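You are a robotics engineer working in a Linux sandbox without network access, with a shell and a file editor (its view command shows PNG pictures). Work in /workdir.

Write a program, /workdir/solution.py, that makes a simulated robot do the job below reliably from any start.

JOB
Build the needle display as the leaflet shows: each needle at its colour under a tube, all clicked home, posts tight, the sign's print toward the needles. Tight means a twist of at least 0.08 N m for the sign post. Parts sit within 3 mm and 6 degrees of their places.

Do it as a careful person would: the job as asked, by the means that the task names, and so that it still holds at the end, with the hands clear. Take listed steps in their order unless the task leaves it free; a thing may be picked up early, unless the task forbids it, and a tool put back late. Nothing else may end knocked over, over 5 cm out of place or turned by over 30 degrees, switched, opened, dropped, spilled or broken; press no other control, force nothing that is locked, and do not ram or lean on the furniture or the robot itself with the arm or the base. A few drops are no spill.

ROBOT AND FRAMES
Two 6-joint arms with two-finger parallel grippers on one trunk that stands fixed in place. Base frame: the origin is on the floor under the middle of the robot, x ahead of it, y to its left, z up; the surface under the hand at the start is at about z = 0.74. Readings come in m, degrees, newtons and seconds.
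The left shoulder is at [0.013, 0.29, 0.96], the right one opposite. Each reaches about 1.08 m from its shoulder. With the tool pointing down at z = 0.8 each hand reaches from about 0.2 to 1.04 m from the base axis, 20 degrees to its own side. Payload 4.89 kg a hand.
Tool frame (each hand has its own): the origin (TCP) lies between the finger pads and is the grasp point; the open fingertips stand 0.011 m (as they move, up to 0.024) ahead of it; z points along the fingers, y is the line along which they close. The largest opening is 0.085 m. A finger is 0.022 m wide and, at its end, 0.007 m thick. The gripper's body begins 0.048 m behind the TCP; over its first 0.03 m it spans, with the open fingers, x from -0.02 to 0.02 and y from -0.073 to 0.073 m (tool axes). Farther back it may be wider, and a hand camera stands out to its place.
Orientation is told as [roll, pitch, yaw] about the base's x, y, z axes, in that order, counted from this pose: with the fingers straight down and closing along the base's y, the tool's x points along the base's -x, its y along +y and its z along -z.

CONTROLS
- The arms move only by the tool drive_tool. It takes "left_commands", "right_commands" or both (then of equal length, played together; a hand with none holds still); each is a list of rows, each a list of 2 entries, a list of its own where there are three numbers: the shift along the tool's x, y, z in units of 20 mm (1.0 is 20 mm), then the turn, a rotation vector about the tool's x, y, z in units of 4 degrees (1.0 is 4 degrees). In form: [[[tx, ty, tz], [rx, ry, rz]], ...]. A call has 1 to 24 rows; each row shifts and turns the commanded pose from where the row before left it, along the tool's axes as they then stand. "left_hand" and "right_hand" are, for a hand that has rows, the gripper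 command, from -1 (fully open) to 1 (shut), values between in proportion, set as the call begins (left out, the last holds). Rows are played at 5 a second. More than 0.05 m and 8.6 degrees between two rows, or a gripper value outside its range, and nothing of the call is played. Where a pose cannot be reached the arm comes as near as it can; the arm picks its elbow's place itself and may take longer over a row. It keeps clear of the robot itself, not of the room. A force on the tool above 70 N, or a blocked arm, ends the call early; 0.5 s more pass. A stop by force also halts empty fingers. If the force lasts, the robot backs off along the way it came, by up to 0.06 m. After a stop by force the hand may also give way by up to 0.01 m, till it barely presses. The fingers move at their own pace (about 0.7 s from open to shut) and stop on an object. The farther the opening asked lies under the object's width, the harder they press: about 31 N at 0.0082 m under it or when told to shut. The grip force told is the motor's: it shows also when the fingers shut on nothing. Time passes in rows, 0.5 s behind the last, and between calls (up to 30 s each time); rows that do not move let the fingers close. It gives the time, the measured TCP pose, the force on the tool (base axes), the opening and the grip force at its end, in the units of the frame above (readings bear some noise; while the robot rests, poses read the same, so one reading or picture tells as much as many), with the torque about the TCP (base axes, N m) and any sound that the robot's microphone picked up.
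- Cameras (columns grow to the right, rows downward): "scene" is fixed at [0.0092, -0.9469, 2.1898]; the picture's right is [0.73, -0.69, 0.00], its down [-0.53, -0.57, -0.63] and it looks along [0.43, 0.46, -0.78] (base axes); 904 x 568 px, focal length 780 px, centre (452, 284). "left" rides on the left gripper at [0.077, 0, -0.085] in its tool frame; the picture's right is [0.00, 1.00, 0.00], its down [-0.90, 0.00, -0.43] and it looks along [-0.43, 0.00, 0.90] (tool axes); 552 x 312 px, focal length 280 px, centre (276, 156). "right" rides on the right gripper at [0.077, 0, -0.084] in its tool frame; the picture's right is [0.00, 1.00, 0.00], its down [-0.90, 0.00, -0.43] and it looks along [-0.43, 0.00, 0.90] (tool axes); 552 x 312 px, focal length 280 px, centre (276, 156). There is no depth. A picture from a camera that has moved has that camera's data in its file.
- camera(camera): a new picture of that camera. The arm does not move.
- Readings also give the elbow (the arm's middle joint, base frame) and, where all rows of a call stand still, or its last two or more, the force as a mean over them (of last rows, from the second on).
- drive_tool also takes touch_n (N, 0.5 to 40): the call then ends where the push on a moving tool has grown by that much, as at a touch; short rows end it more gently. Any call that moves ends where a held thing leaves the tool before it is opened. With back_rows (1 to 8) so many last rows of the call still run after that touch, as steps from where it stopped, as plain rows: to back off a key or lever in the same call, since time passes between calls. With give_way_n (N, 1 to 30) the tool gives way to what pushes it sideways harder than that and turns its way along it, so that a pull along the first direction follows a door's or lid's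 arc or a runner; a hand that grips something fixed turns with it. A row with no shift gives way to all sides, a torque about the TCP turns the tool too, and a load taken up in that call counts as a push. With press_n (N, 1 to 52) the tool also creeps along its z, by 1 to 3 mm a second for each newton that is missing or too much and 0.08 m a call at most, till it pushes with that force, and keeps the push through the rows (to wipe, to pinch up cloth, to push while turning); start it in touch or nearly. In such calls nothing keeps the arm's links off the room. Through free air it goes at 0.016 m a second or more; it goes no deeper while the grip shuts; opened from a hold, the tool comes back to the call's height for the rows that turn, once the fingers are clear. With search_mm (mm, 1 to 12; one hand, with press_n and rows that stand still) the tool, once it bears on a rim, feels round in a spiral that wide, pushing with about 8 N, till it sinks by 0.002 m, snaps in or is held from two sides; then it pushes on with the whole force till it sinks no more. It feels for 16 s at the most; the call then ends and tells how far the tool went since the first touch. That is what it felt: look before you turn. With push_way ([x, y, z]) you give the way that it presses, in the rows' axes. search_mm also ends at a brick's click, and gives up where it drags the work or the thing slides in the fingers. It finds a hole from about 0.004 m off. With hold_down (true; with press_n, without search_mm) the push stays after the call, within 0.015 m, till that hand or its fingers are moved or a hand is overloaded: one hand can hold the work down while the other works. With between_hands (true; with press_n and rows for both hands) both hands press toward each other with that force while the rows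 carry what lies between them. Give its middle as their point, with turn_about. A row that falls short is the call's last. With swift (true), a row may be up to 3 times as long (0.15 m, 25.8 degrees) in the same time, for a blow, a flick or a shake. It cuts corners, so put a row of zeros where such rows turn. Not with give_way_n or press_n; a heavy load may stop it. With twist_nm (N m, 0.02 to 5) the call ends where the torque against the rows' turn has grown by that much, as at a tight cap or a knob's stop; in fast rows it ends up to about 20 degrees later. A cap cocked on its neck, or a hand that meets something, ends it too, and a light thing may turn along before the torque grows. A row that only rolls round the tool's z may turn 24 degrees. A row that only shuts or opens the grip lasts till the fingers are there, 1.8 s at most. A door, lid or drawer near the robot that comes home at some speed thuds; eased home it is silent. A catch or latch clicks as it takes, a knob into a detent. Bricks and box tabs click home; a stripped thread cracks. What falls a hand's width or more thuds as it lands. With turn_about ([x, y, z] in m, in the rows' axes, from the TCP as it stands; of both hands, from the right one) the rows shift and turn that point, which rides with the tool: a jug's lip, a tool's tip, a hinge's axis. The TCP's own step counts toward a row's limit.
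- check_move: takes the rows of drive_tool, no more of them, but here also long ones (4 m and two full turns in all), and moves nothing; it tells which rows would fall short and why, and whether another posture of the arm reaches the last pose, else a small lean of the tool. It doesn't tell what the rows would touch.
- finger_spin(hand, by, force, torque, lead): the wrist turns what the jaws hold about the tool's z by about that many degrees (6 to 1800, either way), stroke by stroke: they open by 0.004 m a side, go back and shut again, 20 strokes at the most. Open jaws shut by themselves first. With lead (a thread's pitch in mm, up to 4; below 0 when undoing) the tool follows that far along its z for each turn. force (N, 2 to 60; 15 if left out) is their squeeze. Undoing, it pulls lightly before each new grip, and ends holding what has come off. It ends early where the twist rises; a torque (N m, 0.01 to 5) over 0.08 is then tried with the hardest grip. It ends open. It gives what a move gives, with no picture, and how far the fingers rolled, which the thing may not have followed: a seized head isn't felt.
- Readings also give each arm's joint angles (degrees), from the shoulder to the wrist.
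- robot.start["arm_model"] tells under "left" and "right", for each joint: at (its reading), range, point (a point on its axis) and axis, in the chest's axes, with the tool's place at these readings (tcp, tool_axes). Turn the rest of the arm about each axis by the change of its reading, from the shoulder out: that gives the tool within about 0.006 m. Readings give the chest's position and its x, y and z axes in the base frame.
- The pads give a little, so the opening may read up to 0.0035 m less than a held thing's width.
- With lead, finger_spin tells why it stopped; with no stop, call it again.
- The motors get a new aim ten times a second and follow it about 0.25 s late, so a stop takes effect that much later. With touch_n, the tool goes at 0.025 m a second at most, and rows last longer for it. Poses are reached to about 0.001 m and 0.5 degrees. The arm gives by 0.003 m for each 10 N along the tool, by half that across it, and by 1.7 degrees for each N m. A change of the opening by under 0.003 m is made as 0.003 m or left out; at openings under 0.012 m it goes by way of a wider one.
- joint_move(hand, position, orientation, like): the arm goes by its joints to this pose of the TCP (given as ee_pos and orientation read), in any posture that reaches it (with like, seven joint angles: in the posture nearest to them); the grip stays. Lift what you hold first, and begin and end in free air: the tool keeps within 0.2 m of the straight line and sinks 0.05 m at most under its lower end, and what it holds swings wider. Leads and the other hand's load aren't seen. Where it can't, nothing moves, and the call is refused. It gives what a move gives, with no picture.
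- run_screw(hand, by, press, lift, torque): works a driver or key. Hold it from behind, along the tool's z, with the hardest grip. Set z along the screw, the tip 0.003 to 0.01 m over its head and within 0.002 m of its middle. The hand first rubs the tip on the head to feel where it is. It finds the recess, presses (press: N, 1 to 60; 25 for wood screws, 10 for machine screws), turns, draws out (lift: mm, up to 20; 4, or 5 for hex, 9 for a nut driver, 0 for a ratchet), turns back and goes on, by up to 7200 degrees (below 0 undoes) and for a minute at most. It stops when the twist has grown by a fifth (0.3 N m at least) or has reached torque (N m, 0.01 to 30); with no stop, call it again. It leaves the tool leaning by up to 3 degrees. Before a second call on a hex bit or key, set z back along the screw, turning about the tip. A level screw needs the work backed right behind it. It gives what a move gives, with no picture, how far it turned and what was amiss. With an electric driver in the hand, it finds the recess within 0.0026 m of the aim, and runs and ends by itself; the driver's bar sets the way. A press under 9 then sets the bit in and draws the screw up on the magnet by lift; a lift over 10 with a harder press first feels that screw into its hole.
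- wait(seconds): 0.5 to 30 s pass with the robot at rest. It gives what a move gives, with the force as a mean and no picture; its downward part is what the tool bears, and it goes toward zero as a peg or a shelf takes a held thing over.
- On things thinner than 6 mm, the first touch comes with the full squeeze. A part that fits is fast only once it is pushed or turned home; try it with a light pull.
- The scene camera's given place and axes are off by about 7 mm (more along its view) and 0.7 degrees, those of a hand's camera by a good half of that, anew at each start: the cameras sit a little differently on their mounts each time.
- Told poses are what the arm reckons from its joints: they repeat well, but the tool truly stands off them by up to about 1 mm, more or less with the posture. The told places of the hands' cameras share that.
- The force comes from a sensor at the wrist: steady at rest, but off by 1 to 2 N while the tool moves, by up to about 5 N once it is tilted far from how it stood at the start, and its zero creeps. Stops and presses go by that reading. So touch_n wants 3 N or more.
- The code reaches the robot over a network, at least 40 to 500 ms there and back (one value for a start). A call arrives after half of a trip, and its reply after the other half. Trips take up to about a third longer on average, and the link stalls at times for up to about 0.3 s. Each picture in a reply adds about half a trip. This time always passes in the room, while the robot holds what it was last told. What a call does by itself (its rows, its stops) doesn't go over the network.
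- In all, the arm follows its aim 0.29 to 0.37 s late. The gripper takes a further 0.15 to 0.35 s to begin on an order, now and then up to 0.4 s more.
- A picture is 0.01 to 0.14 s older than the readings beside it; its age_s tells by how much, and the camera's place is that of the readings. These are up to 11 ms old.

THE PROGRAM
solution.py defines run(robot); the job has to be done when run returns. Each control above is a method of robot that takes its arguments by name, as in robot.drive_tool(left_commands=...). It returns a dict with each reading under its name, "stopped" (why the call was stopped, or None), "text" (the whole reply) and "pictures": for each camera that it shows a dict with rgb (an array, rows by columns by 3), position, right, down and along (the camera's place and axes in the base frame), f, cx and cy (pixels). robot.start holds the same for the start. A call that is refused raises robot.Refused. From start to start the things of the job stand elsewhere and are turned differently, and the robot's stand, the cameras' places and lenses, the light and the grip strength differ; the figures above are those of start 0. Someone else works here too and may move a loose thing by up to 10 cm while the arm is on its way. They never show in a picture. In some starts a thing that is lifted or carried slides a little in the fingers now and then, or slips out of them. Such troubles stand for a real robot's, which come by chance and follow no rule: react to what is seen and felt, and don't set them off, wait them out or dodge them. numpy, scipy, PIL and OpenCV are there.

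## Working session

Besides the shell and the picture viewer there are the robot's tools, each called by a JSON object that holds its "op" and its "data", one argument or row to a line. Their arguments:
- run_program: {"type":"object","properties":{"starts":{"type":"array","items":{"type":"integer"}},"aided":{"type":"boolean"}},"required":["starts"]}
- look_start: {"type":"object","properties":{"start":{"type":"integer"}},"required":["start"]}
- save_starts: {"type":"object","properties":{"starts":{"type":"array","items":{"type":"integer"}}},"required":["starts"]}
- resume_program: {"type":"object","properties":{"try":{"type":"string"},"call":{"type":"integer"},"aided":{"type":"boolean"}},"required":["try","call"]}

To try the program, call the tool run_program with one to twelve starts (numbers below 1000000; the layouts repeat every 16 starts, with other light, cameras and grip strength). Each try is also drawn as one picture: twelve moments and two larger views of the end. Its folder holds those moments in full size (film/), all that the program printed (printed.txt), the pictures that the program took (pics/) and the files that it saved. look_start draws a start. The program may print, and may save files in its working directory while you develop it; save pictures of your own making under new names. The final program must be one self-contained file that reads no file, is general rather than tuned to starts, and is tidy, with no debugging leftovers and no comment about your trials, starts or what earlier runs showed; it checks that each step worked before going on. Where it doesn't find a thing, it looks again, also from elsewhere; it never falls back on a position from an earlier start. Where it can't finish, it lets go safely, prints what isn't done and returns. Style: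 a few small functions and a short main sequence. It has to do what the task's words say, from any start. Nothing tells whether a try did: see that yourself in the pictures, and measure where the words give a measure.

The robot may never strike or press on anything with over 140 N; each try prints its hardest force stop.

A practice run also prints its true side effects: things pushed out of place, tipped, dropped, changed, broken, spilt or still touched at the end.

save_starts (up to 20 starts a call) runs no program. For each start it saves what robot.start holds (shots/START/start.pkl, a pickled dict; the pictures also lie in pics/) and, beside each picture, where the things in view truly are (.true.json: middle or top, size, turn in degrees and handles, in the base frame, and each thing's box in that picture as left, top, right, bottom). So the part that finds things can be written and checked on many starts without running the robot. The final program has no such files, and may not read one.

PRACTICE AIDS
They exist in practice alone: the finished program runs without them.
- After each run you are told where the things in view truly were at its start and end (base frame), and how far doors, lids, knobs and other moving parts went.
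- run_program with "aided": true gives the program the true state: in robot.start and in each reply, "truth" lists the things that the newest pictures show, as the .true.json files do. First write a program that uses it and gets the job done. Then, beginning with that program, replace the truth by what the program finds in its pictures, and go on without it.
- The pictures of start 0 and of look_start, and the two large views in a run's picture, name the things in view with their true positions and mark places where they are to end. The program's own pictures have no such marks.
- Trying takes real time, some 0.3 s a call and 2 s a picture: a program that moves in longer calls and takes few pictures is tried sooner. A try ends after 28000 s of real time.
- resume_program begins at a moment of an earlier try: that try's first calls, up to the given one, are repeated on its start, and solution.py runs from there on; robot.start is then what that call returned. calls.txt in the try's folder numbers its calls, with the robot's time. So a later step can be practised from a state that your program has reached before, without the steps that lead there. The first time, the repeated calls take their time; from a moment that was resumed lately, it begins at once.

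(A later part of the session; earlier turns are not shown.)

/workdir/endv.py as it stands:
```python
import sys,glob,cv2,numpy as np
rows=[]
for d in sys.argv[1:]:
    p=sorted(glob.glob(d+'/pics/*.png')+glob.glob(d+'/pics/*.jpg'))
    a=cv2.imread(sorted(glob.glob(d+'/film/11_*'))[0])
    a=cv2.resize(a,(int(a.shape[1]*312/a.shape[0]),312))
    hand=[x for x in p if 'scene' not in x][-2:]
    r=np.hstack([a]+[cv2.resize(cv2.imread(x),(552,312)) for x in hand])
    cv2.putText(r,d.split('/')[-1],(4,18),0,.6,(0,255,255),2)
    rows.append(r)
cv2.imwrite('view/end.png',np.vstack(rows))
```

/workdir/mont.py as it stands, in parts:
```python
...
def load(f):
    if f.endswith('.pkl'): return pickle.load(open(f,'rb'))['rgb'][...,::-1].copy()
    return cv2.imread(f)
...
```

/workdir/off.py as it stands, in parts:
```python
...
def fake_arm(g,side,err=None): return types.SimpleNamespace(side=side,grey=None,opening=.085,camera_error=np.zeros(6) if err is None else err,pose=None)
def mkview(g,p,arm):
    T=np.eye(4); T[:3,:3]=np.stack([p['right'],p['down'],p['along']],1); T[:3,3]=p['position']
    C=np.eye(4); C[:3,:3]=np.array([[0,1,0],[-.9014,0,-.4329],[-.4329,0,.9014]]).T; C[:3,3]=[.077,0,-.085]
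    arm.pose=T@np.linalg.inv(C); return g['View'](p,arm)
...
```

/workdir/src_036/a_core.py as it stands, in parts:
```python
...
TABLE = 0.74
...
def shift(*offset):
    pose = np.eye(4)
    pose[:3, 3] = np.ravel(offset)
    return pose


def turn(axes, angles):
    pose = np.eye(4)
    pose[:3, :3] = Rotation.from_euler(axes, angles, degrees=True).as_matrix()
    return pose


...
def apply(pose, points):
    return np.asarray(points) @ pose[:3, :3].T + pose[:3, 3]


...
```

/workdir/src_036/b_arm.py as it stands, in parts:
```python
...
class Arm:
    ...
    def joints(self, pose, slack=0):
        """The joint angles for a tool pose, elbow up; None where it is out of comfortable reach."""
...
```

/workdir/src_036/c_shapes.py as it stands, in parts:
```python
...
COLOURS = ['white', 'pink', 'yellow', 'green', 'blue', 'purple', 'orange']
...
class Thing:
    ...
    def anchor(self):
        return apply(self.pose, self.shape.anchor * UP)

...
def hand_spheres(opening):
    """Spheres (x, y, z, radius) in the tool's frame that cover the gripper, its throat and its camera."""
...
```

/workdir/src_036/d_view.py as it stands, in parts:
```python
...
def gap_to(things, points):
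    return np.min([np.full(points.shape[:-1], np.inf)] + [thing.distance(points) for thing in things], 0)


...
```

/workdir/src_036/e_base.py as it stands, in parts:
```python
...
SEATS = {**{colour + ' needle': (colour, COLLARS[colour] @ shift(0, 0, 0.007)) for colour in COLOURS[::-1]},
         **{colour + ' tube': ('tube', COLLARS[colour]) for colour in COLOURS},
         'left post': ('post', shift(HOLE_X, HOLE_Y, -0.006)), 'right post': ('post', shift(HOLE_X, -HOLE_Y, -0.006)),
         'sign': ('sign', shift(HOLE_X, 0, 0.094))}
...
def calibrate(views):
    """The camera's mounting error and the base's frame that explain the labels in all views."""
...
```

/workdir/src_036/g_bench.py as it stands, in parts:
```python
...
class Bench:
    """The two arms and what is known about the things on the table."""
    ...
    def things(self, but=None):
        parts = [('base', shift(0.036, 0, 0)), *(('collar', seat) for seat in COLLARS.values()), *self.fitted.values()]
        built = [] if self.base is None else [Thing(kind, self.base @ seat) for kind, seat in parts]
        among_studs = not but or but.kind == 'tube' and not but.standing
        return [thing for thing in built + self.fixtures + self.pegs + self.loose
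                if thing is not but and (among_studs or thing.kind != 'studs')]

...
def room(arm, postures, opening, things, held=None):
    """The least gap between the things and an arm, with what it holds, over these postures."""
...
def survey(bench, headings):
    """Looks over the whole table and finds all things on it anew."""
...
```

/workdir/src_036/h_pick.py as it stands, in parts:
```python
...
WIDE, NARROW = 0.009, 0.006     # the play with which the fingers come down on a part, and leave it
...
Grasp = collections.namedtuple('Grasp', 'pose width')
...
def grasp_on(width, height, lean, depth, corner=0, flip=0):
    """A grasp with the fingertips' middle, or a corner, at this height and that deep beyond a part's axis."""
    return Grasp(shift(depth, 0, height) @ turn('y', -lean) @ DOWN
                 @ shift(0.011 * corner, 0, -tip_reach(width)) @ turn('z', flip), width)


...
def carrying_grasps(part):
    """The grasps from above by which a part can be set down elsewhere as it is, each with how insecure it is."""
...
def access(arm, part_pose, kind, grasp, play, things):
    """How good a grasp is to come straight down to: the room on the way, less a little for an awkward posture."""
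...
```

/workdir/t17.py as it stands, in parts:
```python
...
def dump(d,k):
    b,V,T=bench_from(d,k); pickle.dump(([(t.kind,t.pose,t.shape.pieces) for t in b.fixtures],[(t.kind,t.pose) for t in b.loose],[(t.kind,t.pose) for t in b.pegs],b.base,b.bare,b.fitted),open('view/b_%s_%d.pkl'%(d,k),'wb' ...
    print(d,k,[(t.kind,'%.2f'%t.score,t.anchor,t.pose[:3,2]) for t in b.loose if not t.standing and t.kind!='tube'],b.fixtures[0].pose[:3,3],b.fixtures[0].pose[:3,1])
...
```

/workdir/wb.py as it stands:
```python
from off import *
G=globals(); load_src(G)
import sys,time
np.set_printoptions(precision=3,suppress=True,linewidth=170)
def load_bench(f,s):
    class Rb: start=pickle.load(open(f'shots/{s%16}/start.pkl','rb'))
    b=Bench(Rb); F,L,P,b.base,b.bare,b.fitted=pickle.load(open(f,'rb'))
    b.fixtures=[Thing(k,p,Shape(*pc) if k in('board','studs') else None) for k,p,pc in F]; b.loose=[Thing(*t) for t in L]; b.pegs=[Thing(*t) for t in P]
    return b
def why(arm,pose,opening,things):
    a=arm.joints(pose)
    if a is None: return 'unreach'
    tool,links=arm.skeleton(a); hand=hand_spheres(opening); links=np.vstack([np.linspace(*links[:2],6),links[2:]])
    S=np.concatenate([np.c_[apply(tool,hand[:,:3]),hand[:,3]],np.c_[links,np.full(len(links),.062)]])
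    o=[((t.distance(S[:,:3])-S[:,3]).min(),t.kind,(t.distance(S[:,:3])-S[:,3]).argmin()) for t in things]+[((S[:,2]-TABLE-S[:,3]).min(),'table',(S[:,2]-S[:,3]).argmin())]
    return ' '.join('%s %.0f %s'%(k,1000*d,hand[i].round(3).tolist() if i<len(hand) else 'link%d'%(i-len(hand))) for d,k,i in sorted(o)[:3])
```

View /workdir/view/end.png

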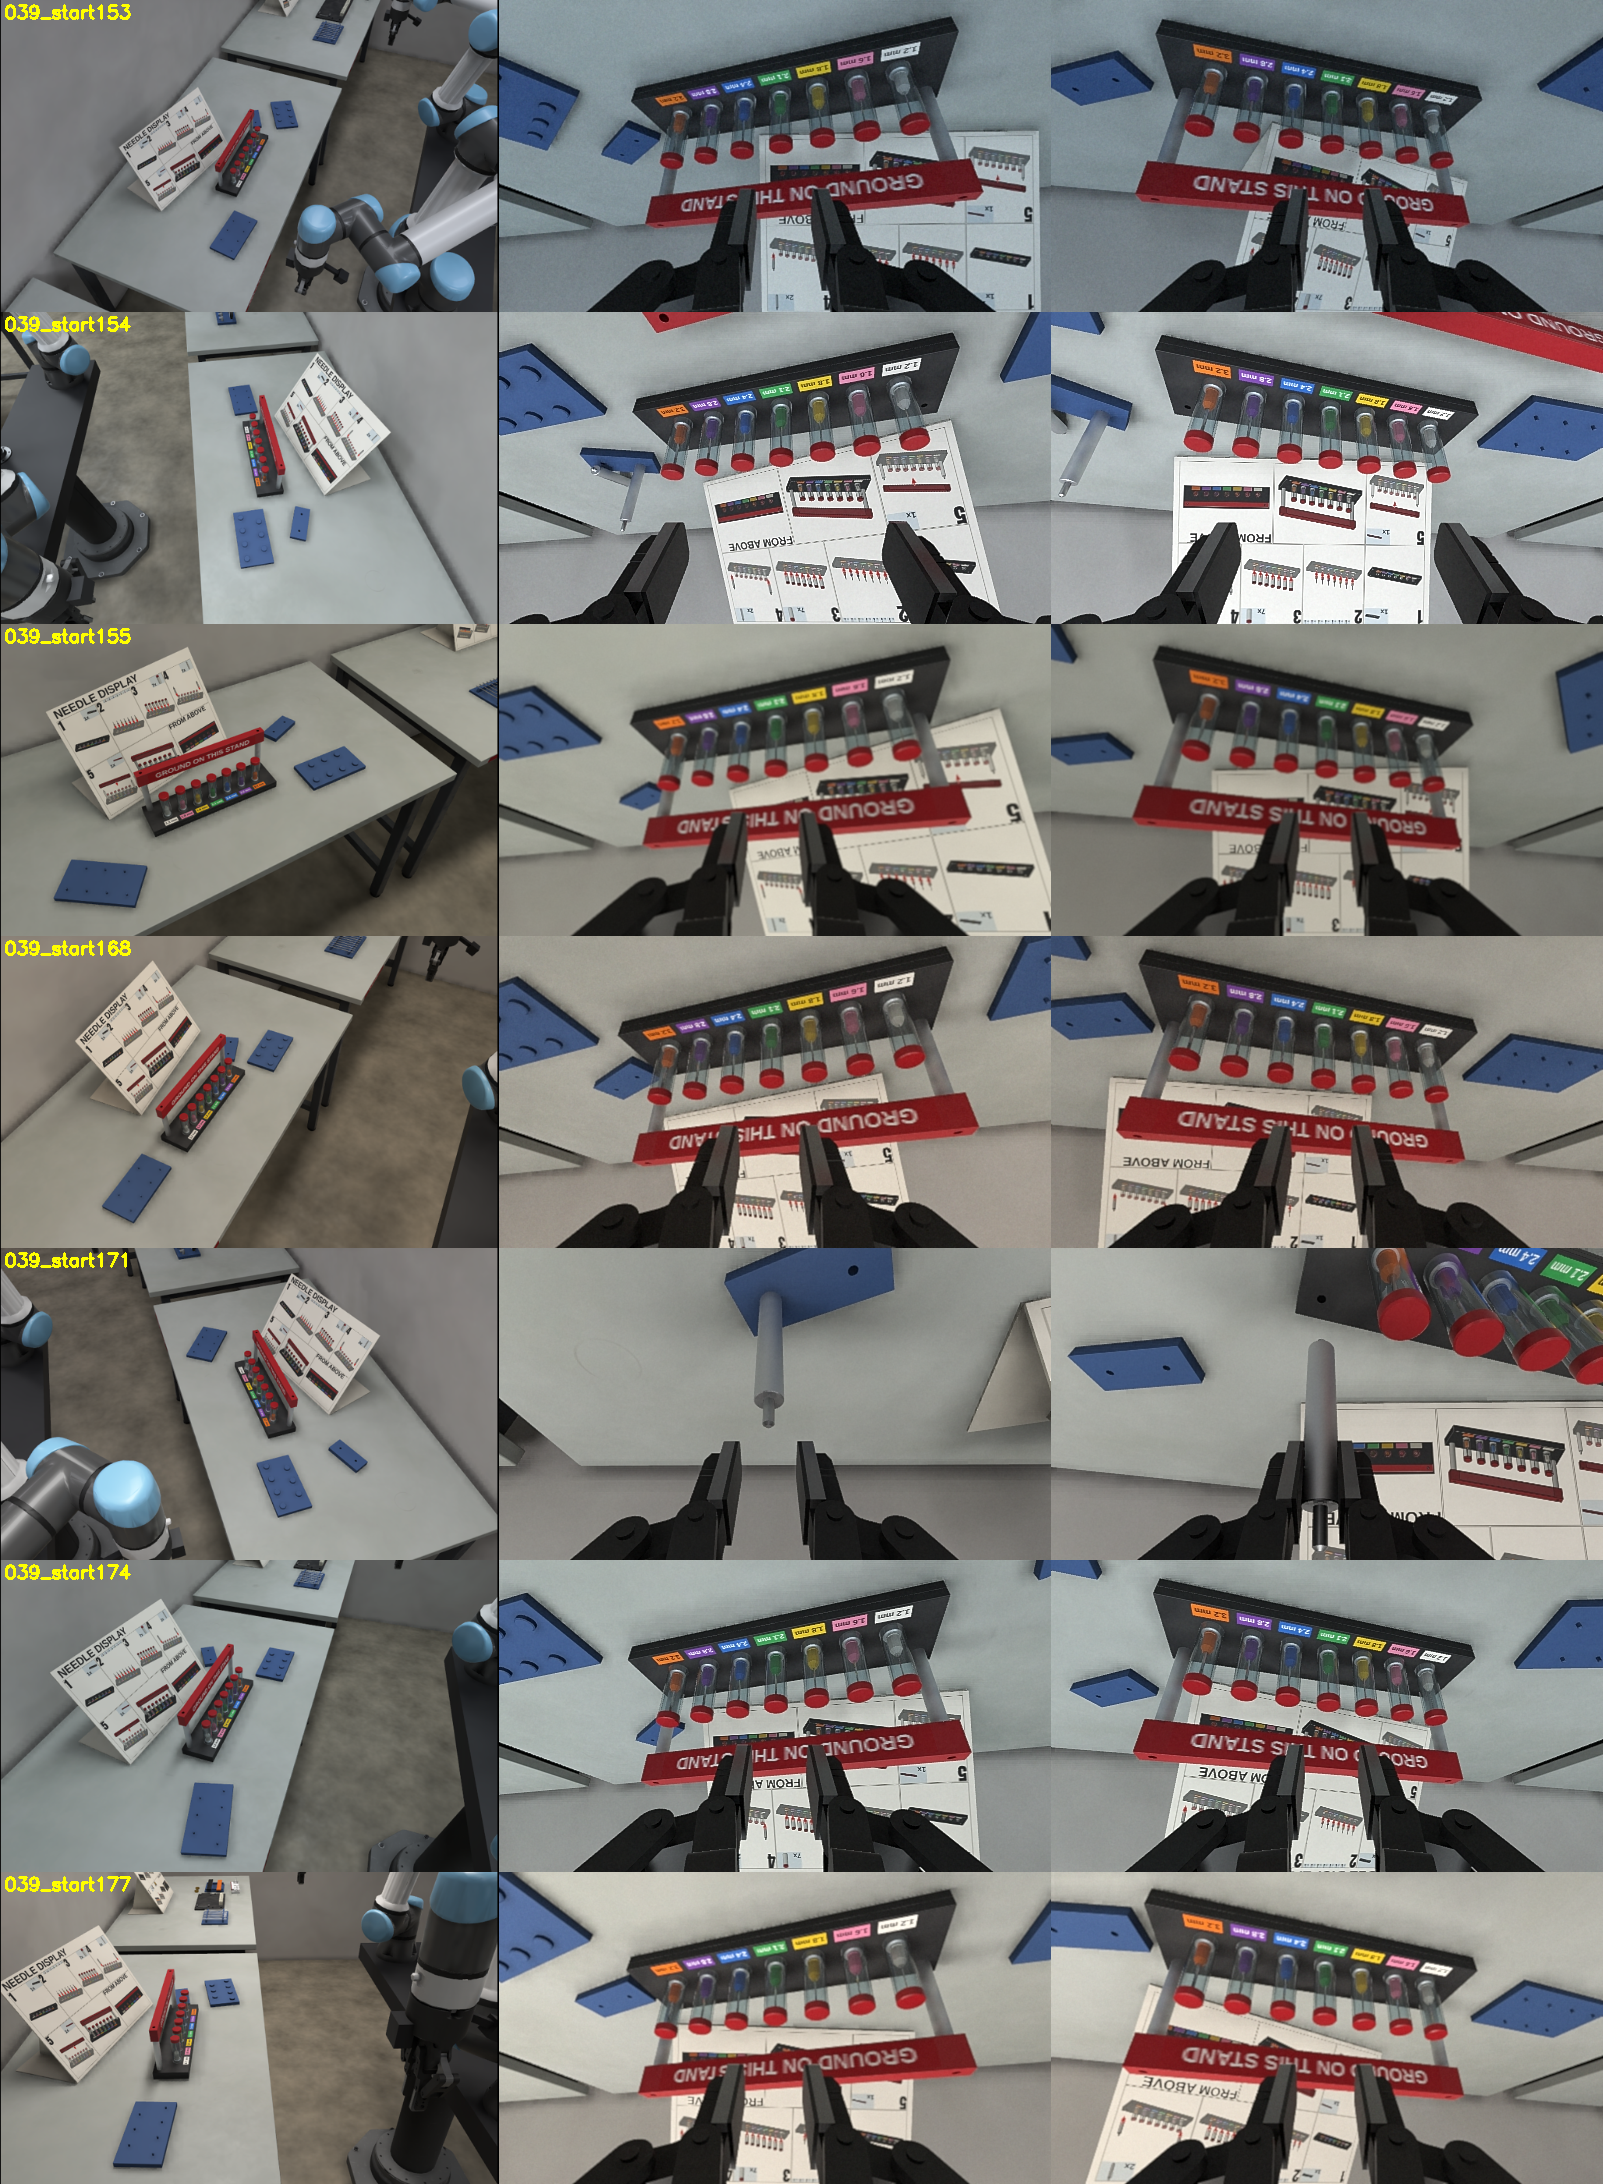

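```bash
cd /workdir && sed -i "s#p=sorted(glob.glob(d+'/pics/\*.png')+glob.glob(d+'/pics/\*.jpg'))#p=sorted(glob.glob(d+'/pics/*.png'),key=lambda f:int(f.split('/')[-1].split('_')[0]))#" endv.py && cat > t44.py <<'E'
import sys,glob,json,cv2,numpy as np
d=sys.argv[1]; P=np.array(list(map(float,sys.argv[2:5]))); lo,hi=int(sys.argv[5]),int(sys.argv[6]); ims=[]
for f in sorted(glob.glob(d+'/pics/*.json'),key=lambda f:int(f.split('/')[-1].split('_')[0])):
    n=int(f.split('/')[-1].split('_')[0])
    if not lo<=n<=hi or 'scene' in f: continue
    j=json.load(open(f)); q=P-j['position']; z=q@j['along']; u=np.array([q@j['right'],q@j['down']])/z*j['f']+[j['cx'],j['cy']]
    if z>0 and 0<u[0]<552 and 0<u[1]<312:
        im=cv2.copyMakeBorder(cv2.imread(f[:-5]+'.png'),60,60,60,60,0); x,y=np.int32(u)+60
        c=cv2.resize(im[y-45:y+45,x-45:x+45],None,fx=2.4,fy=2.4,interpolation=cv2.INTER_CUBIC); cv2.putText(c,f.split('/')[-1][:-5],(2,14),0,.5,(0,255,255),1); ims.append(c)
while len(ims)%8: ims.append(0*ims[0])
cv2.imwrite('view/x.png',np.vstack([np.hstack(ims[i:i+8]) for i in range(0,len(ims),8)])); print(len(ims))
E
python3 t44.py runs/039_start152 .96 .056 .746 100 900
```

```text
144
```

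View /workdir/view/x.png

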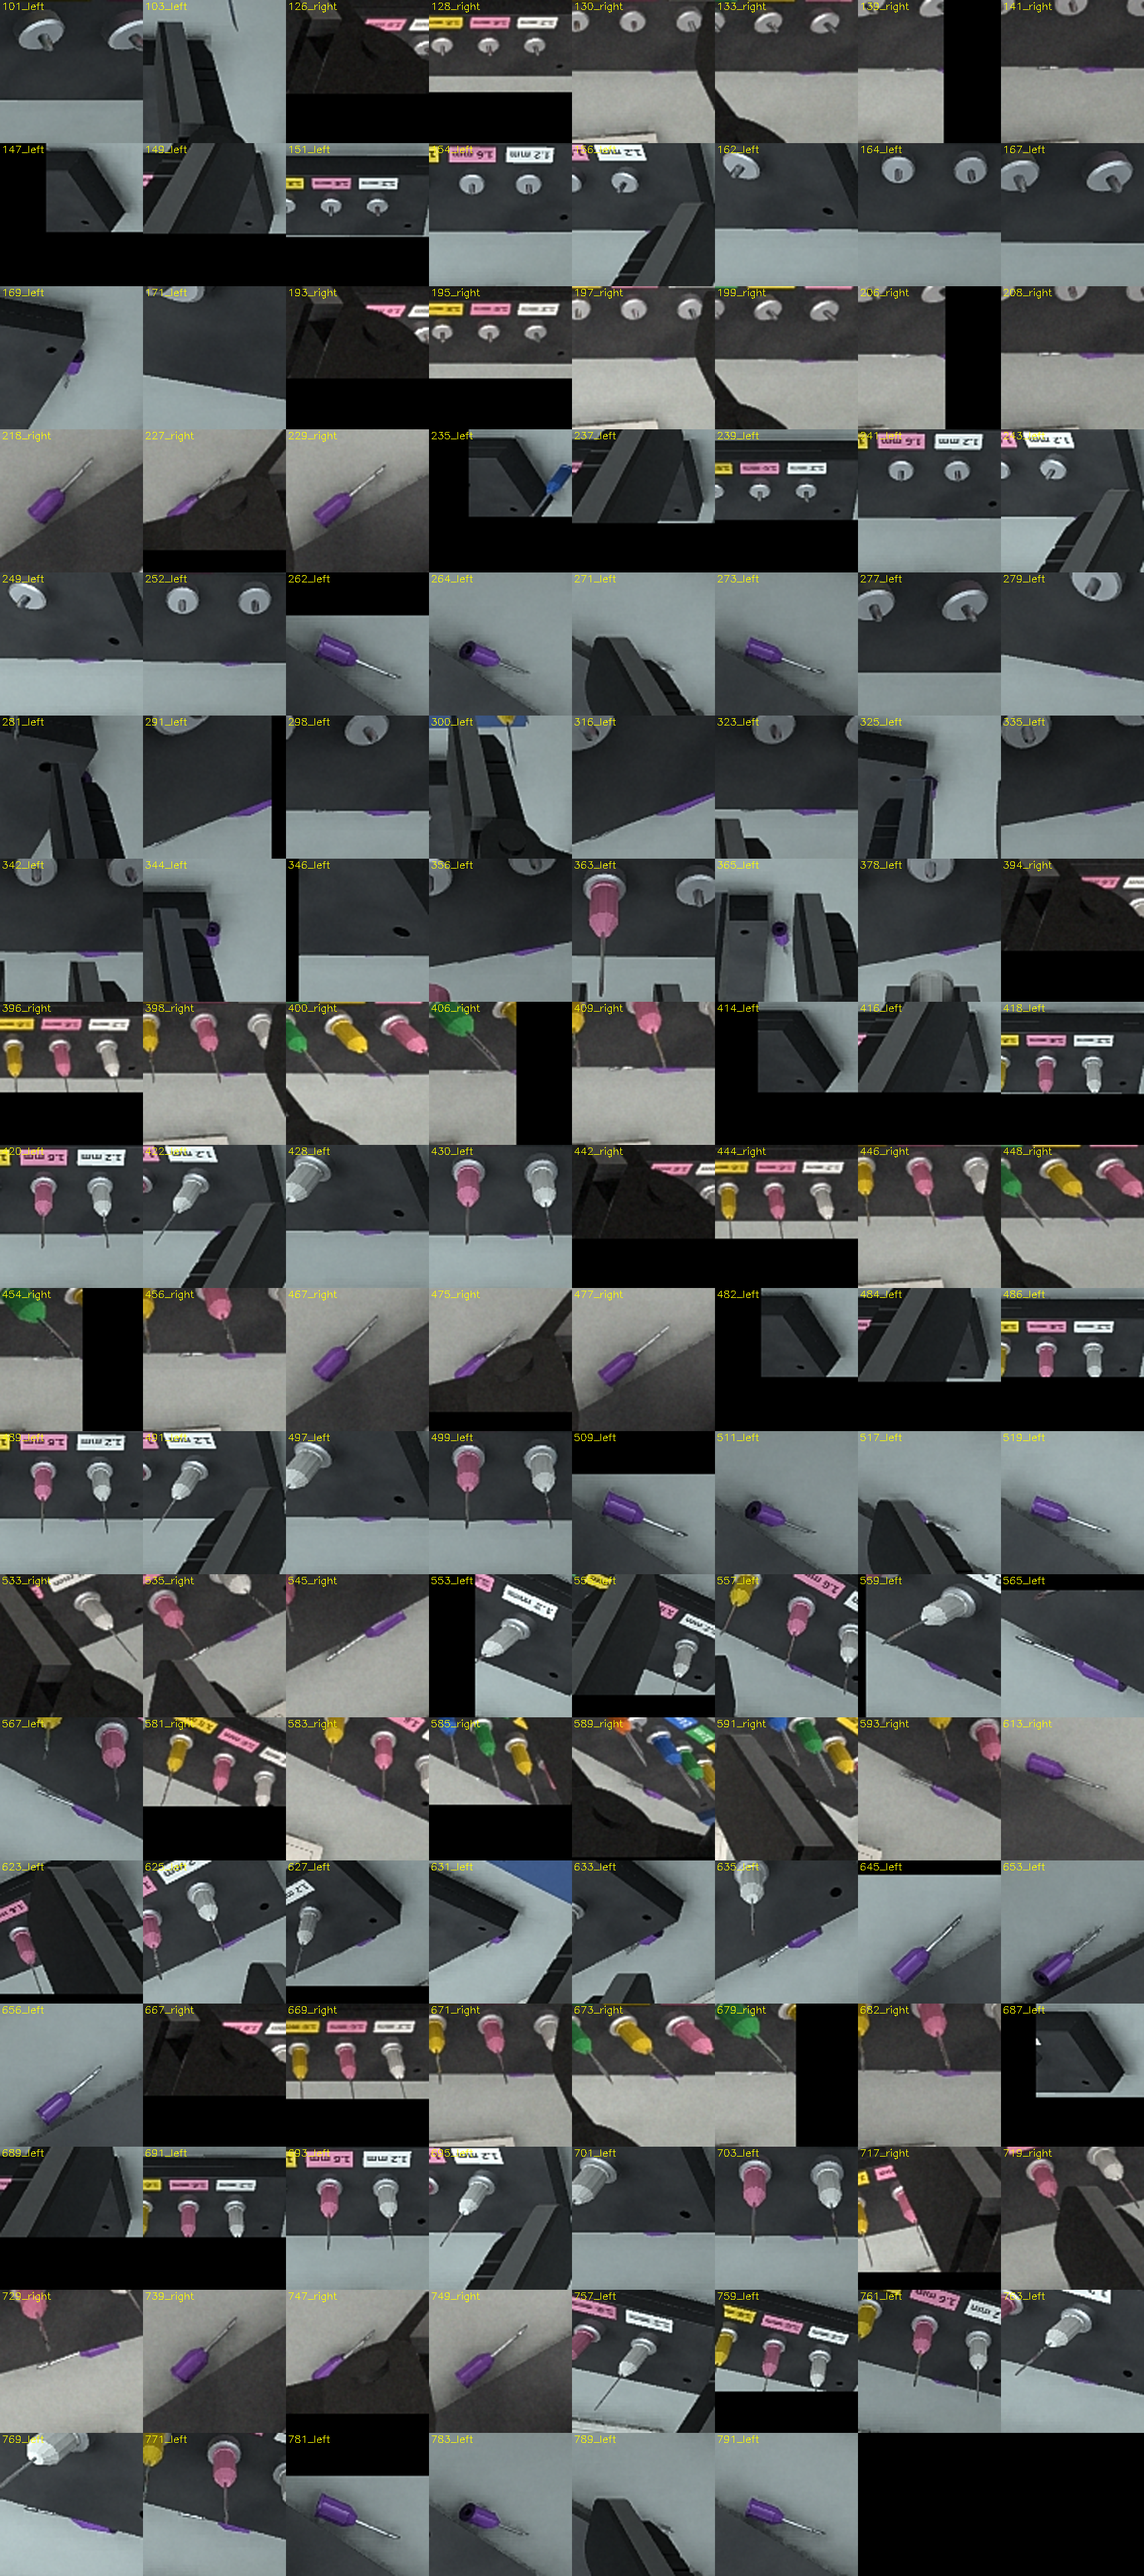

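```bash
cd /workdir && cat > un.py <<'E'
"""offline: views of an unaided run"""
from wb import *
def pics(d):
    out=[]
    for f in sorted(glob.glob(d+'/pics/*.json'),key=lambda f:int(f.split('/')[-1].split('_')[0])):
        n,side=f.split('/')[-1][:-5].split('_')
        if side!='scene' and int(n)>0: out.append((int(n),side,f))
    return out
def load(f):
    j=json.load(open(f)); j['rgb']=cv2.imread(f[:-5]+'.png')[...,::-1].copy(); return j
class Un:
    def __init__(s,d):
        s.P=pics(d); s.arms={k:fake_arm(G,k) for k in('left','right')}
        for k,a in s.arms.items():
            V=[mkview(G,load(f),a) for n,side,f in s.P if side==k and n<70][:12]; a.camera_error=calibrate(V)[0]
    def views(s,lo,hi,opening=.085):
        out=[]
        for n,side,f in s.P:
            if lo<=n<=hi:
                s.arms[side].opening=opening; v=mkview(G,load(f),s.arms[side]); v.n=n; v.side=side; out.append(v)
        return out
def offline_survey(views,fitted,s=0,leaflet=None):
    class Rb: start=pickle.load(open(f'shots/{s%16}/start.pkl','rb'))
    b=Bench(Rb); b.fitted={n:SEATS[n] for n in fitted}
    for a in b.arms: a.camera_error=np.ones(6)
    it=iter([views,[]]); G['sweep']=lambda *a:next(it); survey(b,[0]); return b
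E
cat > t45.py <<'E'
from un import *
u=Un('runs/039_start152'); print([n for n,_,_ in u.P if 385<n<800])
fit=[c+' needle' for c in COLOURS if c!='purple']
for lo,hi in ((436,520),(574,657),(710,800)):
    V=u.views(lo,hi); b=offline_survey(V,fit,152)
    print(lo,len(V),b.base[:3,3],[(t.kind,t.anchor.round(4).tolist(),t.pose[:3,2].round(2).tolist(),round(t.score,2)) for t in b.loose if t.kind in COLOURS])
    pickle.dump(([(t.kind,t.pose,t.shape.pieces) for t in b.fixtures],[(t.kind,t.pose) for t in b.loose],[],b.base,b.bare,b.fitted),open('b152_%d.pkl'%lo,'wb'))
E
export OMP_NUM_THREADS=1; time python3 t45.py
```

```text
[392, 394, 396, 398, 400, 402, 404, 406, 409, 414, 416, 418, 420, 422, 424, 426, 428, 430, 440, 442, 444, 446, 448, 450, 452, 454, 456, 461, 463, 465, 467, 469, 471, 473, 475, 477, 482, 484, 486, 489, 491, 493, 495, 497, 499, 503, 505, 507, 509, 511, 513, 515, 517, 519, 529, 531, 533, 535, 537, 539, 541, 543, 545, 551, 553, 555, 557, 559, 561, 563, 565, 567, 577, 579, 581, 583, 585, 587, 589, 591, 593, 597, 599, 601, 603, 605, 607, 609, 611, 613, 619, 621, 623, 625, 627, 629, 631, 633, 635, 639, 641, 643, 645, 647, 649, 651, 653, 656, 665, 667, 669, 671, 673, 675, 677, 679, 682, 687, 689, 691, 693, 695, 697, 699, 701, 703, 713, 715, 717, 719, 721, 723, 725, 727, 729, 733, 735, 737, 739, 741, 743, 745, 747, 749, 754, 757, 759, 761, 763, 765, 767, 769, 771, 775, 777, 779, 781, 783, 785, 787, 789, 791]
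436 36 [ 0.863 -0.05   0.765] [('purple', [0.9571, 0.0722, 0.746], [0.18, -0.98, 0.0], np.float64(0.61))]
574 36 [ 0.864 -0.049  0.765] [('purple', [0.9565, 0.0729, 0.746], [0.17, -0.99, 0.0], np.float64(0.54))]
710 36 [ 0.864 -0.05   0.765] [('purple', [0.957, 0.072, 0.746], [0.18, -0.98, 0.0], np.float64(0.55))]
real	1m21.663s
user	1m20.753s
sys	0m1.422s
```

```bash
cd /workdir && cat > t46.py <<'E'
from un import *
b=load_bench('b152_436.pkl',152); part=[t for t in b.loose if t.kind=='purple'][0]; things=b.things(part)
print([ (t.kind,t.pose[:3,3]) for t in b.fixtures])
for arm in b.arms:
    R=[]
    for g,risk in carrying_grasps(part):
        pose=part.pose@g.pose; a=arm.joints(pose)
        R.append((room(arm,[a],g.width+WIDE,things),g,pose))
    print(arm.side,len(R),'reachable',sum(r[0]>-np.inf for r in R))
    for r,g,pose in sorted(R,key=lambda r:-r[0])[:12]: print('%.1f'%(1000*r),g.width,'z',pose[:3,2],'y',pose[:3,1],why(arm,pose,g.width+WIDE,things))
    # ignoring reach
    S=[]
    for g,risk in carrying_grasps(part):
        pose=part.pose@g.pose; h=hand_spheres(g.width+WIDE); p=apply(pose,h[:,:3]); S.append(((np.minimum(p[:,2]-TABLE,gap_to(things,p))-h[:,3]).min(),g,pose))
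for r,g,pose in sorted(S,key=lambda r:-r[0])[:12]: print('free %.1f'%(1000*r),g.width,'z',pose[:3,2],'y',pose[:3,1],[a.joints(pose,5) for a in b.arms])
E
export OMP_NUM_THREADS=1; python3 t46.py
```

```text
[('leaflet', array([ 1.087, -0.125,  0.734])), ('board', array([ 0.829, -0.368,  0.74 ])), ('studs', array([ 0.829, -0.368,  0.74 ])), ('board', array([0.906, 0.28 , 0.74 ])), ('studs', array([0.906, 0.28 , 0.74 ])), ('board', array([ 0.959, -0.301,  0.74 ]))]
left 294 reachable 92
-11.2 0.012 z [ 0.008 -0.718 -0.696] y [ 0.968  0.179 -0.174] base -11 [0.011, -0.024, 0.017, 0.0] table 2 [0.011, 0.017, 0.023, 0.0] board 5 [0.081, 0.0, -0.1, 0.024]
-11.2 0.012 z [ 0.008 -0.718 -0.696] y [-0.968 -0.179  0.174] base -11 [-0.011, 0.024, 0.017, 0.0] table 2 [-0.011, -0.017, 0.023, 0.0] white 29 [0.007, 0.038, -0.043, 0.012]
-11.5 0.012 z [ 0.077 -0.416 -0.906] y [0.983 0.182 0.   ] base -12 [0.004, -0.017, 0.01, 0.007] table 3 [0.011, 0.01, 0.023, 0.0] white 5 [-0.007, -0.051, -0.064, 0.012]
-11.5 0.012 z [ 0.077 -0.416 -0.906] y [-0.983 -0.182 -0.   ] base -12 [-0.004, 0.017, 0.01, 0.007] table 3 [-0.011, 0.01, 0.023, 0.0] white 5 [0.007, 0.051, -0.064, 0.012]
-12.1 0.012 z [ 0.008 -0.718 -0.696] y [ 0.968  0.179 -0.174] base -12 [0.011, -0.024, 0.017, 0.0] table 2 [0.011, 0.017, 0.023, 0.0] board 5 [0.081, 0.0, -0.1, 0.024]
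-12.1 0.012 z [ 0.008 -0.718 -0.696] y [-0.968 -0.179  0.174] base -12 [-0.011, 0.024, 0.017, 0.0] table 2 [-0.011, -0.017, 0.023, 0.0] board 29 [-0.043, 0.0, -0.095, 0.024]
-12.1 0.012 z [ 0.077 -0.416 -0.906] y [0.983 0.182 0.   ] base -12 [0.011, -0.024, 0.011, 0.0] table 2 [0.011, 0.01, 0.023, 0.0] white 5 [-0.007, -0.051, -0.064, 0.012]
-12.1 0.012 z [ 0.077 -0.416 -0.906] y [-0.983 -0.182 -0.   ] base -12 [-0.011, 0.024, 0.011, 0.0] table 2 [-0.011, 0.01, 0.023, 0.0] white 5 [0.007, 0.051, -0.064, 0.012]
-12.5 0.012 z [ 0.128 -0.695 -0.707] y [0.983 0.182 0.   ] base -12 [0.004, -0.017, 0.01, 0.007] table 2 [0.011, -0.01, 0.023, 0.0] board 3 [0.081, 0.0, -0.1, 0.024]
-12.5 0.012 z [ 0.128 -0.695 -0.707] y [-0.983 -0.182  0.   ] base -12 [-0.004, 0.017, 0.01, 0.007] table 2 [-0.011, 0.01, 0.023, 0.0] white 17 [0.007, 0.038, -0.043, 0.012]
-12.5 0.012 z [ 0.128 -0.695 -0.707] y [0.983 0.182 0.   ] base -12 [0.004, -0.017, 0.01, 0.007] table 3 [0.011, 0.01, 0.023, 0.0] board 4 [0.081, 0.0, -0.1, 0.024]
-12.5 0.012 z [ 0.128 -0.695 -0.707] y [-0.983 -0.182  0.   ] base -12 [-0.004, 0.017, 0.01, 0.007] table 3 [-0.011, 0.01, 0.023, 0.0] white 18 [0.007, 0.038, -0.043, 0.012]
right 294 reachable 28
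-17.6 0.012 z [ 0.564  0.104 -0.819] y [0.806 0.149 0.574] base -18 [0.004, -0.017, 0.003, 0.007] pink -15 [0.0, 0.0, -0.11, 0.044] collar -10 [-0.007, -0.045, -0.054, 0.012]
-17.6 0.012 z [ 0.564  0.104 -0.819] y [-0.806 -0.149 -0.574] base -18 [-0.004, 0.017, 0.003, 0.007] pink -15 [0.0, 0.0, -0.11, 0.044] collar -10 [0.007, 0.045, -0.054, 0.012]
-17.9 0.012 z [ 0.27   0.769 -0.579] y [0.806 0.149 0.574] base -18 [0.004, -0.017, 0.01, 0.007] green -15 [0.0, 0.0, -0.14, 0.044] yellow -15 [0.0, 0.0, -0.11, 0.044]
-17.9 0.012 z [ 0.27   0.769 -0.579] y [-0.806 -0.149 -0.574] base -18 [-0.004, 0.017, 0.01, 0.007] green -15 [0.0, 0.0, -0.14, 0.044] yellow -15 [0.0, 0.0, -0.11, 0.044]
-17.9 0.012 z [ 0.27   0.769 -0.579] y [0.806 0.149 0.574] base -18 [0.004, -0.017, 0.01, 0.007] green -16 [0.0, 0.0, -0.14, 0.044] collar -14 [-0.007, -0.051, -0.064, 0.012]
-17.9 0.012 z [ 0.27   0.769 -0.579] y [-0.806 -0.149 -0.574] base -18 [-0.004, 0.017, 0.01, 0.007] green -16 [0.0, 0.0, -0.14, 0.044] collar -14 [0.007, 0.051, -0.064, 0.012]
-18.0 0.012 z [ 0.564  0.104 -0.819] y [0.806 0.149 0.574] base -18 [-0.004, -0.017, 0.003, 0.007] white -11 [0.0, 0.0, -0.11, 0.044] pink -9 [0.0, 0.0, -0.11, 0.044]
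-18.0 0.012 z [ 0.564  0.104 -0.819] y [-0.806 -0.149 -0.574] base -18 [-0.004, 0.017, 0.003, 0.007] white -11 [0.0, 0.0, -0.11, 0.044] pink -9 [0.0, 0.0, -0.11, 0.044]
-18.0 0.012 z [ 0.564  0.104 -0.819] y [0.806 0.149 0.574] base -18 [0.004, -0.017, 0.003, 0.007] pink -13 [0.0, 0.0, -0.11, 0.044] collar -7 [-0.007, -0.038, -0.043, 0.012]
-18.0 0.012 z [ 0.564  0.104 -0.819] y [-0.806 -0.149 -0.574] base -18 [-0.004, 0.017, 0.003, 0.007] pink -13 [0.0, 0.0, -0.11, 0.044] collar -7 [0.007, 0.038, -0.043, 0.012]
-18.0 0.012 z [ 0.564  0.104 -0.819] y [0.806 0.149 0.574] base -18 [-0.004, -0.017, 0.003, 0.007] white -14 [0.0, 0.0, -0.11, 0.044] collar -10 [0.007, -0.038, -0.043, 0.012]
-18.0 0.012 z [ 0.564  0.104 -0.819] y [-0.806 -0.149 -0.574] base -18 [-0.004, 0.017, 0.003, 0.007] white -14 [0.0, 0.0, -0.11, 0.044] collar -10 [-0.007, 0.038, -0.043, 0.012]
free 2.5 0.054 z [ 0.  0. -1.] y [-0.182  0.983  0.   ] [None, None]
free 2.5 0.054 z [ 0.  0. -1.] y [ 0.182 -0.983 -0.   ] [None, None]
free -4.0 0.054 z [ 0.  0. -1.] y [-0.182  0.983  0.   ] [None, None]
free -4.0 0.054 z [ 0.  0. -1.] y [ 0.182 -0.983 -0.   ] [None, None]
free -5.2 0.012 z [-0.434 -0.51  -0.742] y [ 0.806  0.149 -0.574] [None, None]
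free -5.2 0.012 z [-0.434 -0.51  -0.742] y [-0.806 -0.149  0.574] [None, None]
free -5.2 0.012 z [-0.434 -0.51  -0.742] y [ 0.806  0.149 -0.574] [None, None]
free -5.2 0.012 z [-0.434 -0.51  -0.742] y [-0.806 -0.149  0.574] [None, None]
free -5.5 0.012 z [-0.27  -0.769 -0.579] y [ 0.806  0.149 -0.574] [None, None]
free -5.5 0.012 z [-0.27  -0.769 -0.579] y [-0.806 -0.149  0.574] [None, None]
free -5.6 0.012 z [-0.27  -0.769 -0.579] y [ 0.806  0.149 -0.574] [None, None]
free -5.6 0.012 z [-0.27  -0.769 -0.579] y [-0.806 -0.149  0.574] [None, None]
```

```bash
cd /workdir && cat > t47.py <<'E'
from un import *
b=load_bench('b152_436.pkl',152); part=[t for t in b.loose if t.kind=='purple'][0]; things=b.things(part)
length=.054
for arm in b.arms[:1]:
  for roll in (0,10,15,20,25,30,-10,-15,-20,-25,-30):
    for side in (0,.6,-.6,.8,-.8):
      for flip in (90,-90):
        ends=grasp_on(length,length/2,90,.0035); g=Grasp(turn('z',roll)@ends.pose@turn('z',flip)@shift(.011*side,0,0),length)
        pose=part.pose@g.pose; m=access(arm,part.pose,'purple',g,WIDE,things)
        if arm.joints(pose) is not None and room(arm,[arm.joints(pose)],length+WIDE,things)>-.006: print(roll,side,flip,'%.1f'%(1000*m),why(arm,pose,length+WIDE,things))
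E
export OMP_NUM_THREADS=1; python3 t47.py; grep -l "w 54" runs/*/log.txt; grep -h -A14 "w 54" runs/*/log.txt | cut -c1-170 | head -80
```

```text
20 -0.6 -90 -inf base -3 [0.004, 0.038, -0.004, 0.007] table 3 [0.011, 0.032, 0.016, 0.0] pink 5 [0.05, 0.0, -0.11, 0.02]
20 -0.8 -90 -1.8 base -1 [0.004, 0.038, -0.004, 0.007] table 4 [0.011, 0.032, 0.016, 0.0] pink 5 [0.05, 0.0, -0.11, 0.02]
25 -0.6 -90 -inf base -4 [0.004, 0.038, -0.004, 0.007] pink 2 [0.05, 0.0, -0.11, 0.02] table 3 [0.011, 0.032, 0.016, 0.0]
25 -0.8 -90 -inf base -2 [0.004, 0.038, -0.004, 0.007] pink 2 [0.05, 0.0, -0.11, 0.02] table 4 [0.011, 0.032, 0.016, 0.0]
30 -0.8 -90 -inf pink -5 [0.0, 0.0, -0.11, 0.044] base -4 [0.004, 0.038, -0.004, 0.007] white 3 [0.0, 0.0, -0.11, 0.044]
runs/023_start102/log.txt
#336 choose purple_needle left lay_down from [757.0,305.0,746.0] lie lean 90 w 54 merit -3.0
  close 0.72 moved [0.5,0.7,0.0] 0.1deg err [0,-1,0] tilt 90/91 
   #343 l t797 {'touch_n': 4} off [0.2,-0.4,0.2] 0.2deg F [0.5,-0.2,0.1] T [0.04,0.05,0.01] gap 63.1 
   #344 l t799 ('grip', 0) off [0.1,-0.1,0.0] 0.2deg F [0.2,0.0,0.5] T [0.0,0.01,0.01] gap 53.6 
   #349 l t808 {'touch_n': 3} off [0.5,-0.1,7.9] 0.4deg F [0.7,0.4,1.2] T [-0.03,0.03,0.03] gap 53.6 row 14: TOUCH
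   #350 l t810 ('grip', 0.0596) off [-0.1,0.0,0.0] 0.0deg F [0.3,0.1,-0.1] T [0.0,0.03,0.03] gap 59.7 
#351 choose purple_needle left insert from [670.0,264.0,746.0] lie lean 38 w 12 merit 6.9
  base moved [-2.7,1.7] yaw 0.21
  close 0.53 moved [0.1,0.0,0.0] 0.8deg err [-0,0,0] tilt 90/91 
   #362 l t836 {'touch_n': 4} off [0.0,0.3,-0.3] 0.3deg F [0.4,-1.8,1.6] T [0.28,-0.05,-0.03] gap 20.9 
   #363 l t837 ('grip', 0) off [-0.1,0.0,-0.1] 0.5deg F [0.0,-2.0,1.1] T [0.25,-0.08,0.0] gap 12.2 
  held err [1,0,1] tilt 0/2
   #371 l t854 {'touch_n': 4} off [-0.2,0.4,14.1] 0.3deg F [1.8,-0.8,2.6] T [0.1,0.38,0.07] gap 12.2 row 13: TOUCH
   #372 l t855 {'touch_n': 4} off [0.2,0.5,12.4] 0.2deg F [2.0,-0.9,1.8] T [0.09,0.33,0.07] gap 12.2 row 3: TOUCH
   #373 l t864 {'press_n': 20, 'search_mm': 3} off [1.4,-0.3,-6.8] 2.2deg F [1.3,-0.7,4.6] T [0.1,0.22,0.07] gap 12.2 row 3: SANK the left went: [0.001, 0.0001, -0.0018] 
```

```bash
cd /workdir && cat p1.py; cat exp/e10.py; cat edlib.py; cat brief.py
```

```text
"""offline planner test"""
from wb import *
import time
def world(s):
    W,base,bare=pickle.load(open(f'view/w{s}.pkl','rb'))
    class Rb: start=pickle.load(open(f'shots/{s%16}/start.pkl','rb'))
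    b=Bench(Rb); T=[Thing(k,p,Shape(*pc) if k in('board','studs') else None) for k,p,pc in W]; b.base=base; b.bare=bare
    b.fixtures=[t for t in T if t.kind in('board','studs','leaflet')]; b.loose=[t for t in T if t not in b.fixtures]
    return b
if __name__=='__main__':
  for s in map(int,sys.argv[1:]):
    b=world(s); o=[]; t0=time.time()
    for names in STAGES:
        for _ in range(30):
            if not b.lacking(names): break
            try: p,name=choose(b,b.lacking(names))
            except Trouble as e: o.append('!!'+str(e)); break
            lean=np.degrees(np.arccos(-(p.part.pose@p.grasp.pose)[2,2]))
            o.append('%s%s%.0f:%.0f'%(p.arm.side[0].upper(),'' if p.action is insert else '~',lean,p.merit*1000)+('(y%.2f)'%p.part.anchor[1] if (p.part.anchor[1]>0)!=(p.arm.side=='left') else ''))
            if p.action is insert: b.loose.remove(p.part); b.fitted[name]=SEATS[name]
            else: p.part.pose=p.goal
        o.append('|')
    print(s,'%.0fs'%(time.time()-t0),' '.join(o),flush=True)

# practice only: opens the fingers on the way, to exercise the recovery
_go=go; DROPS=[]
def go(bench,arm,goal,opening=None):
    if 'rng' not in STATE: STATE['rng']=np.random.default_rng(int(abs(arm.robot.start['left_ee_pos'][0])*1e4)+int(arm.robot.start['pictures']['left']['rgb'].sum()))
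    rng=STATE['rng']
    if arm.held:
        kind=arm.held.kind; cls='needle' if kind in COLOURS else kind
        if DROPS.count(cls)<{'needle':2,'tube':2}.get(cls,1) and rng.random()<{'needle':.22,'tube':.12,'post':.3,'sign':.6}[cls]:
            way=route(arm,goal,arm.opening,bench.things())
            if way:
                arm.drive(way[:max(1,int(len(way)*rng.uniform(0,1)))]); DROPS.append(cls)
                say('  !! #%d'%STATE['n'],'go DROP_%s_at_%s'%(kind,r_((arm.pose@arm.held.pose)[:3,3],d=0)))
                arm.part_gone(); arm.grip(arm.opening+.008); arm.grip(0)
                raise Trouble('dropped on purpose')
    return _go(bench,arm,goal,opening)
def sub(f,a,b):
    f='src/'+f+'.py'; s=open(f).read(); assert s.count(a)==1,(f,a,s.count(a)); open(f,'w').write(s.replace(a,b))
def between(f,a,b,new):
    f='src/'+f+'.py'; s=open(f).read(); i=s.index(a); j=s.index(b,i) if b else len(s); open(f,'w').write(s[:i]+new+s[j:])
import sys,re
for d in sys.argv[1:]:
    print('==',d); out=[]; last=''
    for l in open(d+'/log.txt'):
        l=l.rstrip()
        m=re.match(r'#(\d+) choose (\w+) (\w+) (\w+) from (\S+) (\w+) lean (\d+) w (\d+) merit (\S+)',l)
        if m:
            nm=m[2].split('_'); out.append('\n#%s %s %s%s%s m%s'%(m[1],nm[0][:2]+nm[-1][0].upper(),m[3][0].upper(),'~w'+m[8]+':' if m[4]=='lay_down' else m[4].upper() if m[4] in('hand_over',) else '|' if m[6]=='stand' else '_',m[7],m[9])); continue
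        m=re.search(r'close (\S+) .*?(err (\S+)|no truth)',l)
        if m: out.append('c%s%s%s'%(m[1][1:],m[3] or '','RE' if 'REPLAN' in l else '')); continue
        m=re.search(r'held err (\S+) tilt (\d+)/(\d+)',l)
        if m: out.append('h%s%s'%(m[1],'' if abs(int(m[2])-int(m[3]))<3 else '/%s'%m[3])); continue
        m=re.search(r'base moved \[(\S+),(\S+)\]',l)
        if m and max(abs(float(m[1])),abs(float(m[2])))>2.9: out.append('B[%s,%s]'%(m[1],m[2]))
        m=re.match(r"\s+#(\d+) \w t\d+ (\{.*?\}) off \[(\S+),(\S+),(\S+)\] (\S+)deg F \[(\S+),(\S+),(\S+)\].*gap (\S+)(.*)",l)
        if m:
            o=eval(m[2]); t=m[11]; c='*' if 'snap' in t else ''
            if 'search_mm' in o: out.append('S%s%s%s'%('' if 'SANK' in t else '?',m[5],c))
            elif 'twist_nm' in o: out.append('T%s'%(re.search(r'row (\d+)',t)[1] if 'row' in t else '.'))
            elif o.get('touch_n',0)>8: out.append('P%s%s'%('' if 'TOUCH' in t else '?',c))
            elif 'TOUCH' in t: out.append('t%s%s'%(m[5],c))
            continue
        m=re.search(r'home (\S+)',l)
        if m: out.append('H'+m[1]); continue
        if '!!' in l:
            w=l.split(None,3)[-1]
            if w!=last: out.append('\n'+l.strip())
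            last=w; continue
        if 'survey' in l: out.append('\n'+l); last=''
        if 'stroke' in l: out.append(l.strip())
    print(' '.join(out))
```

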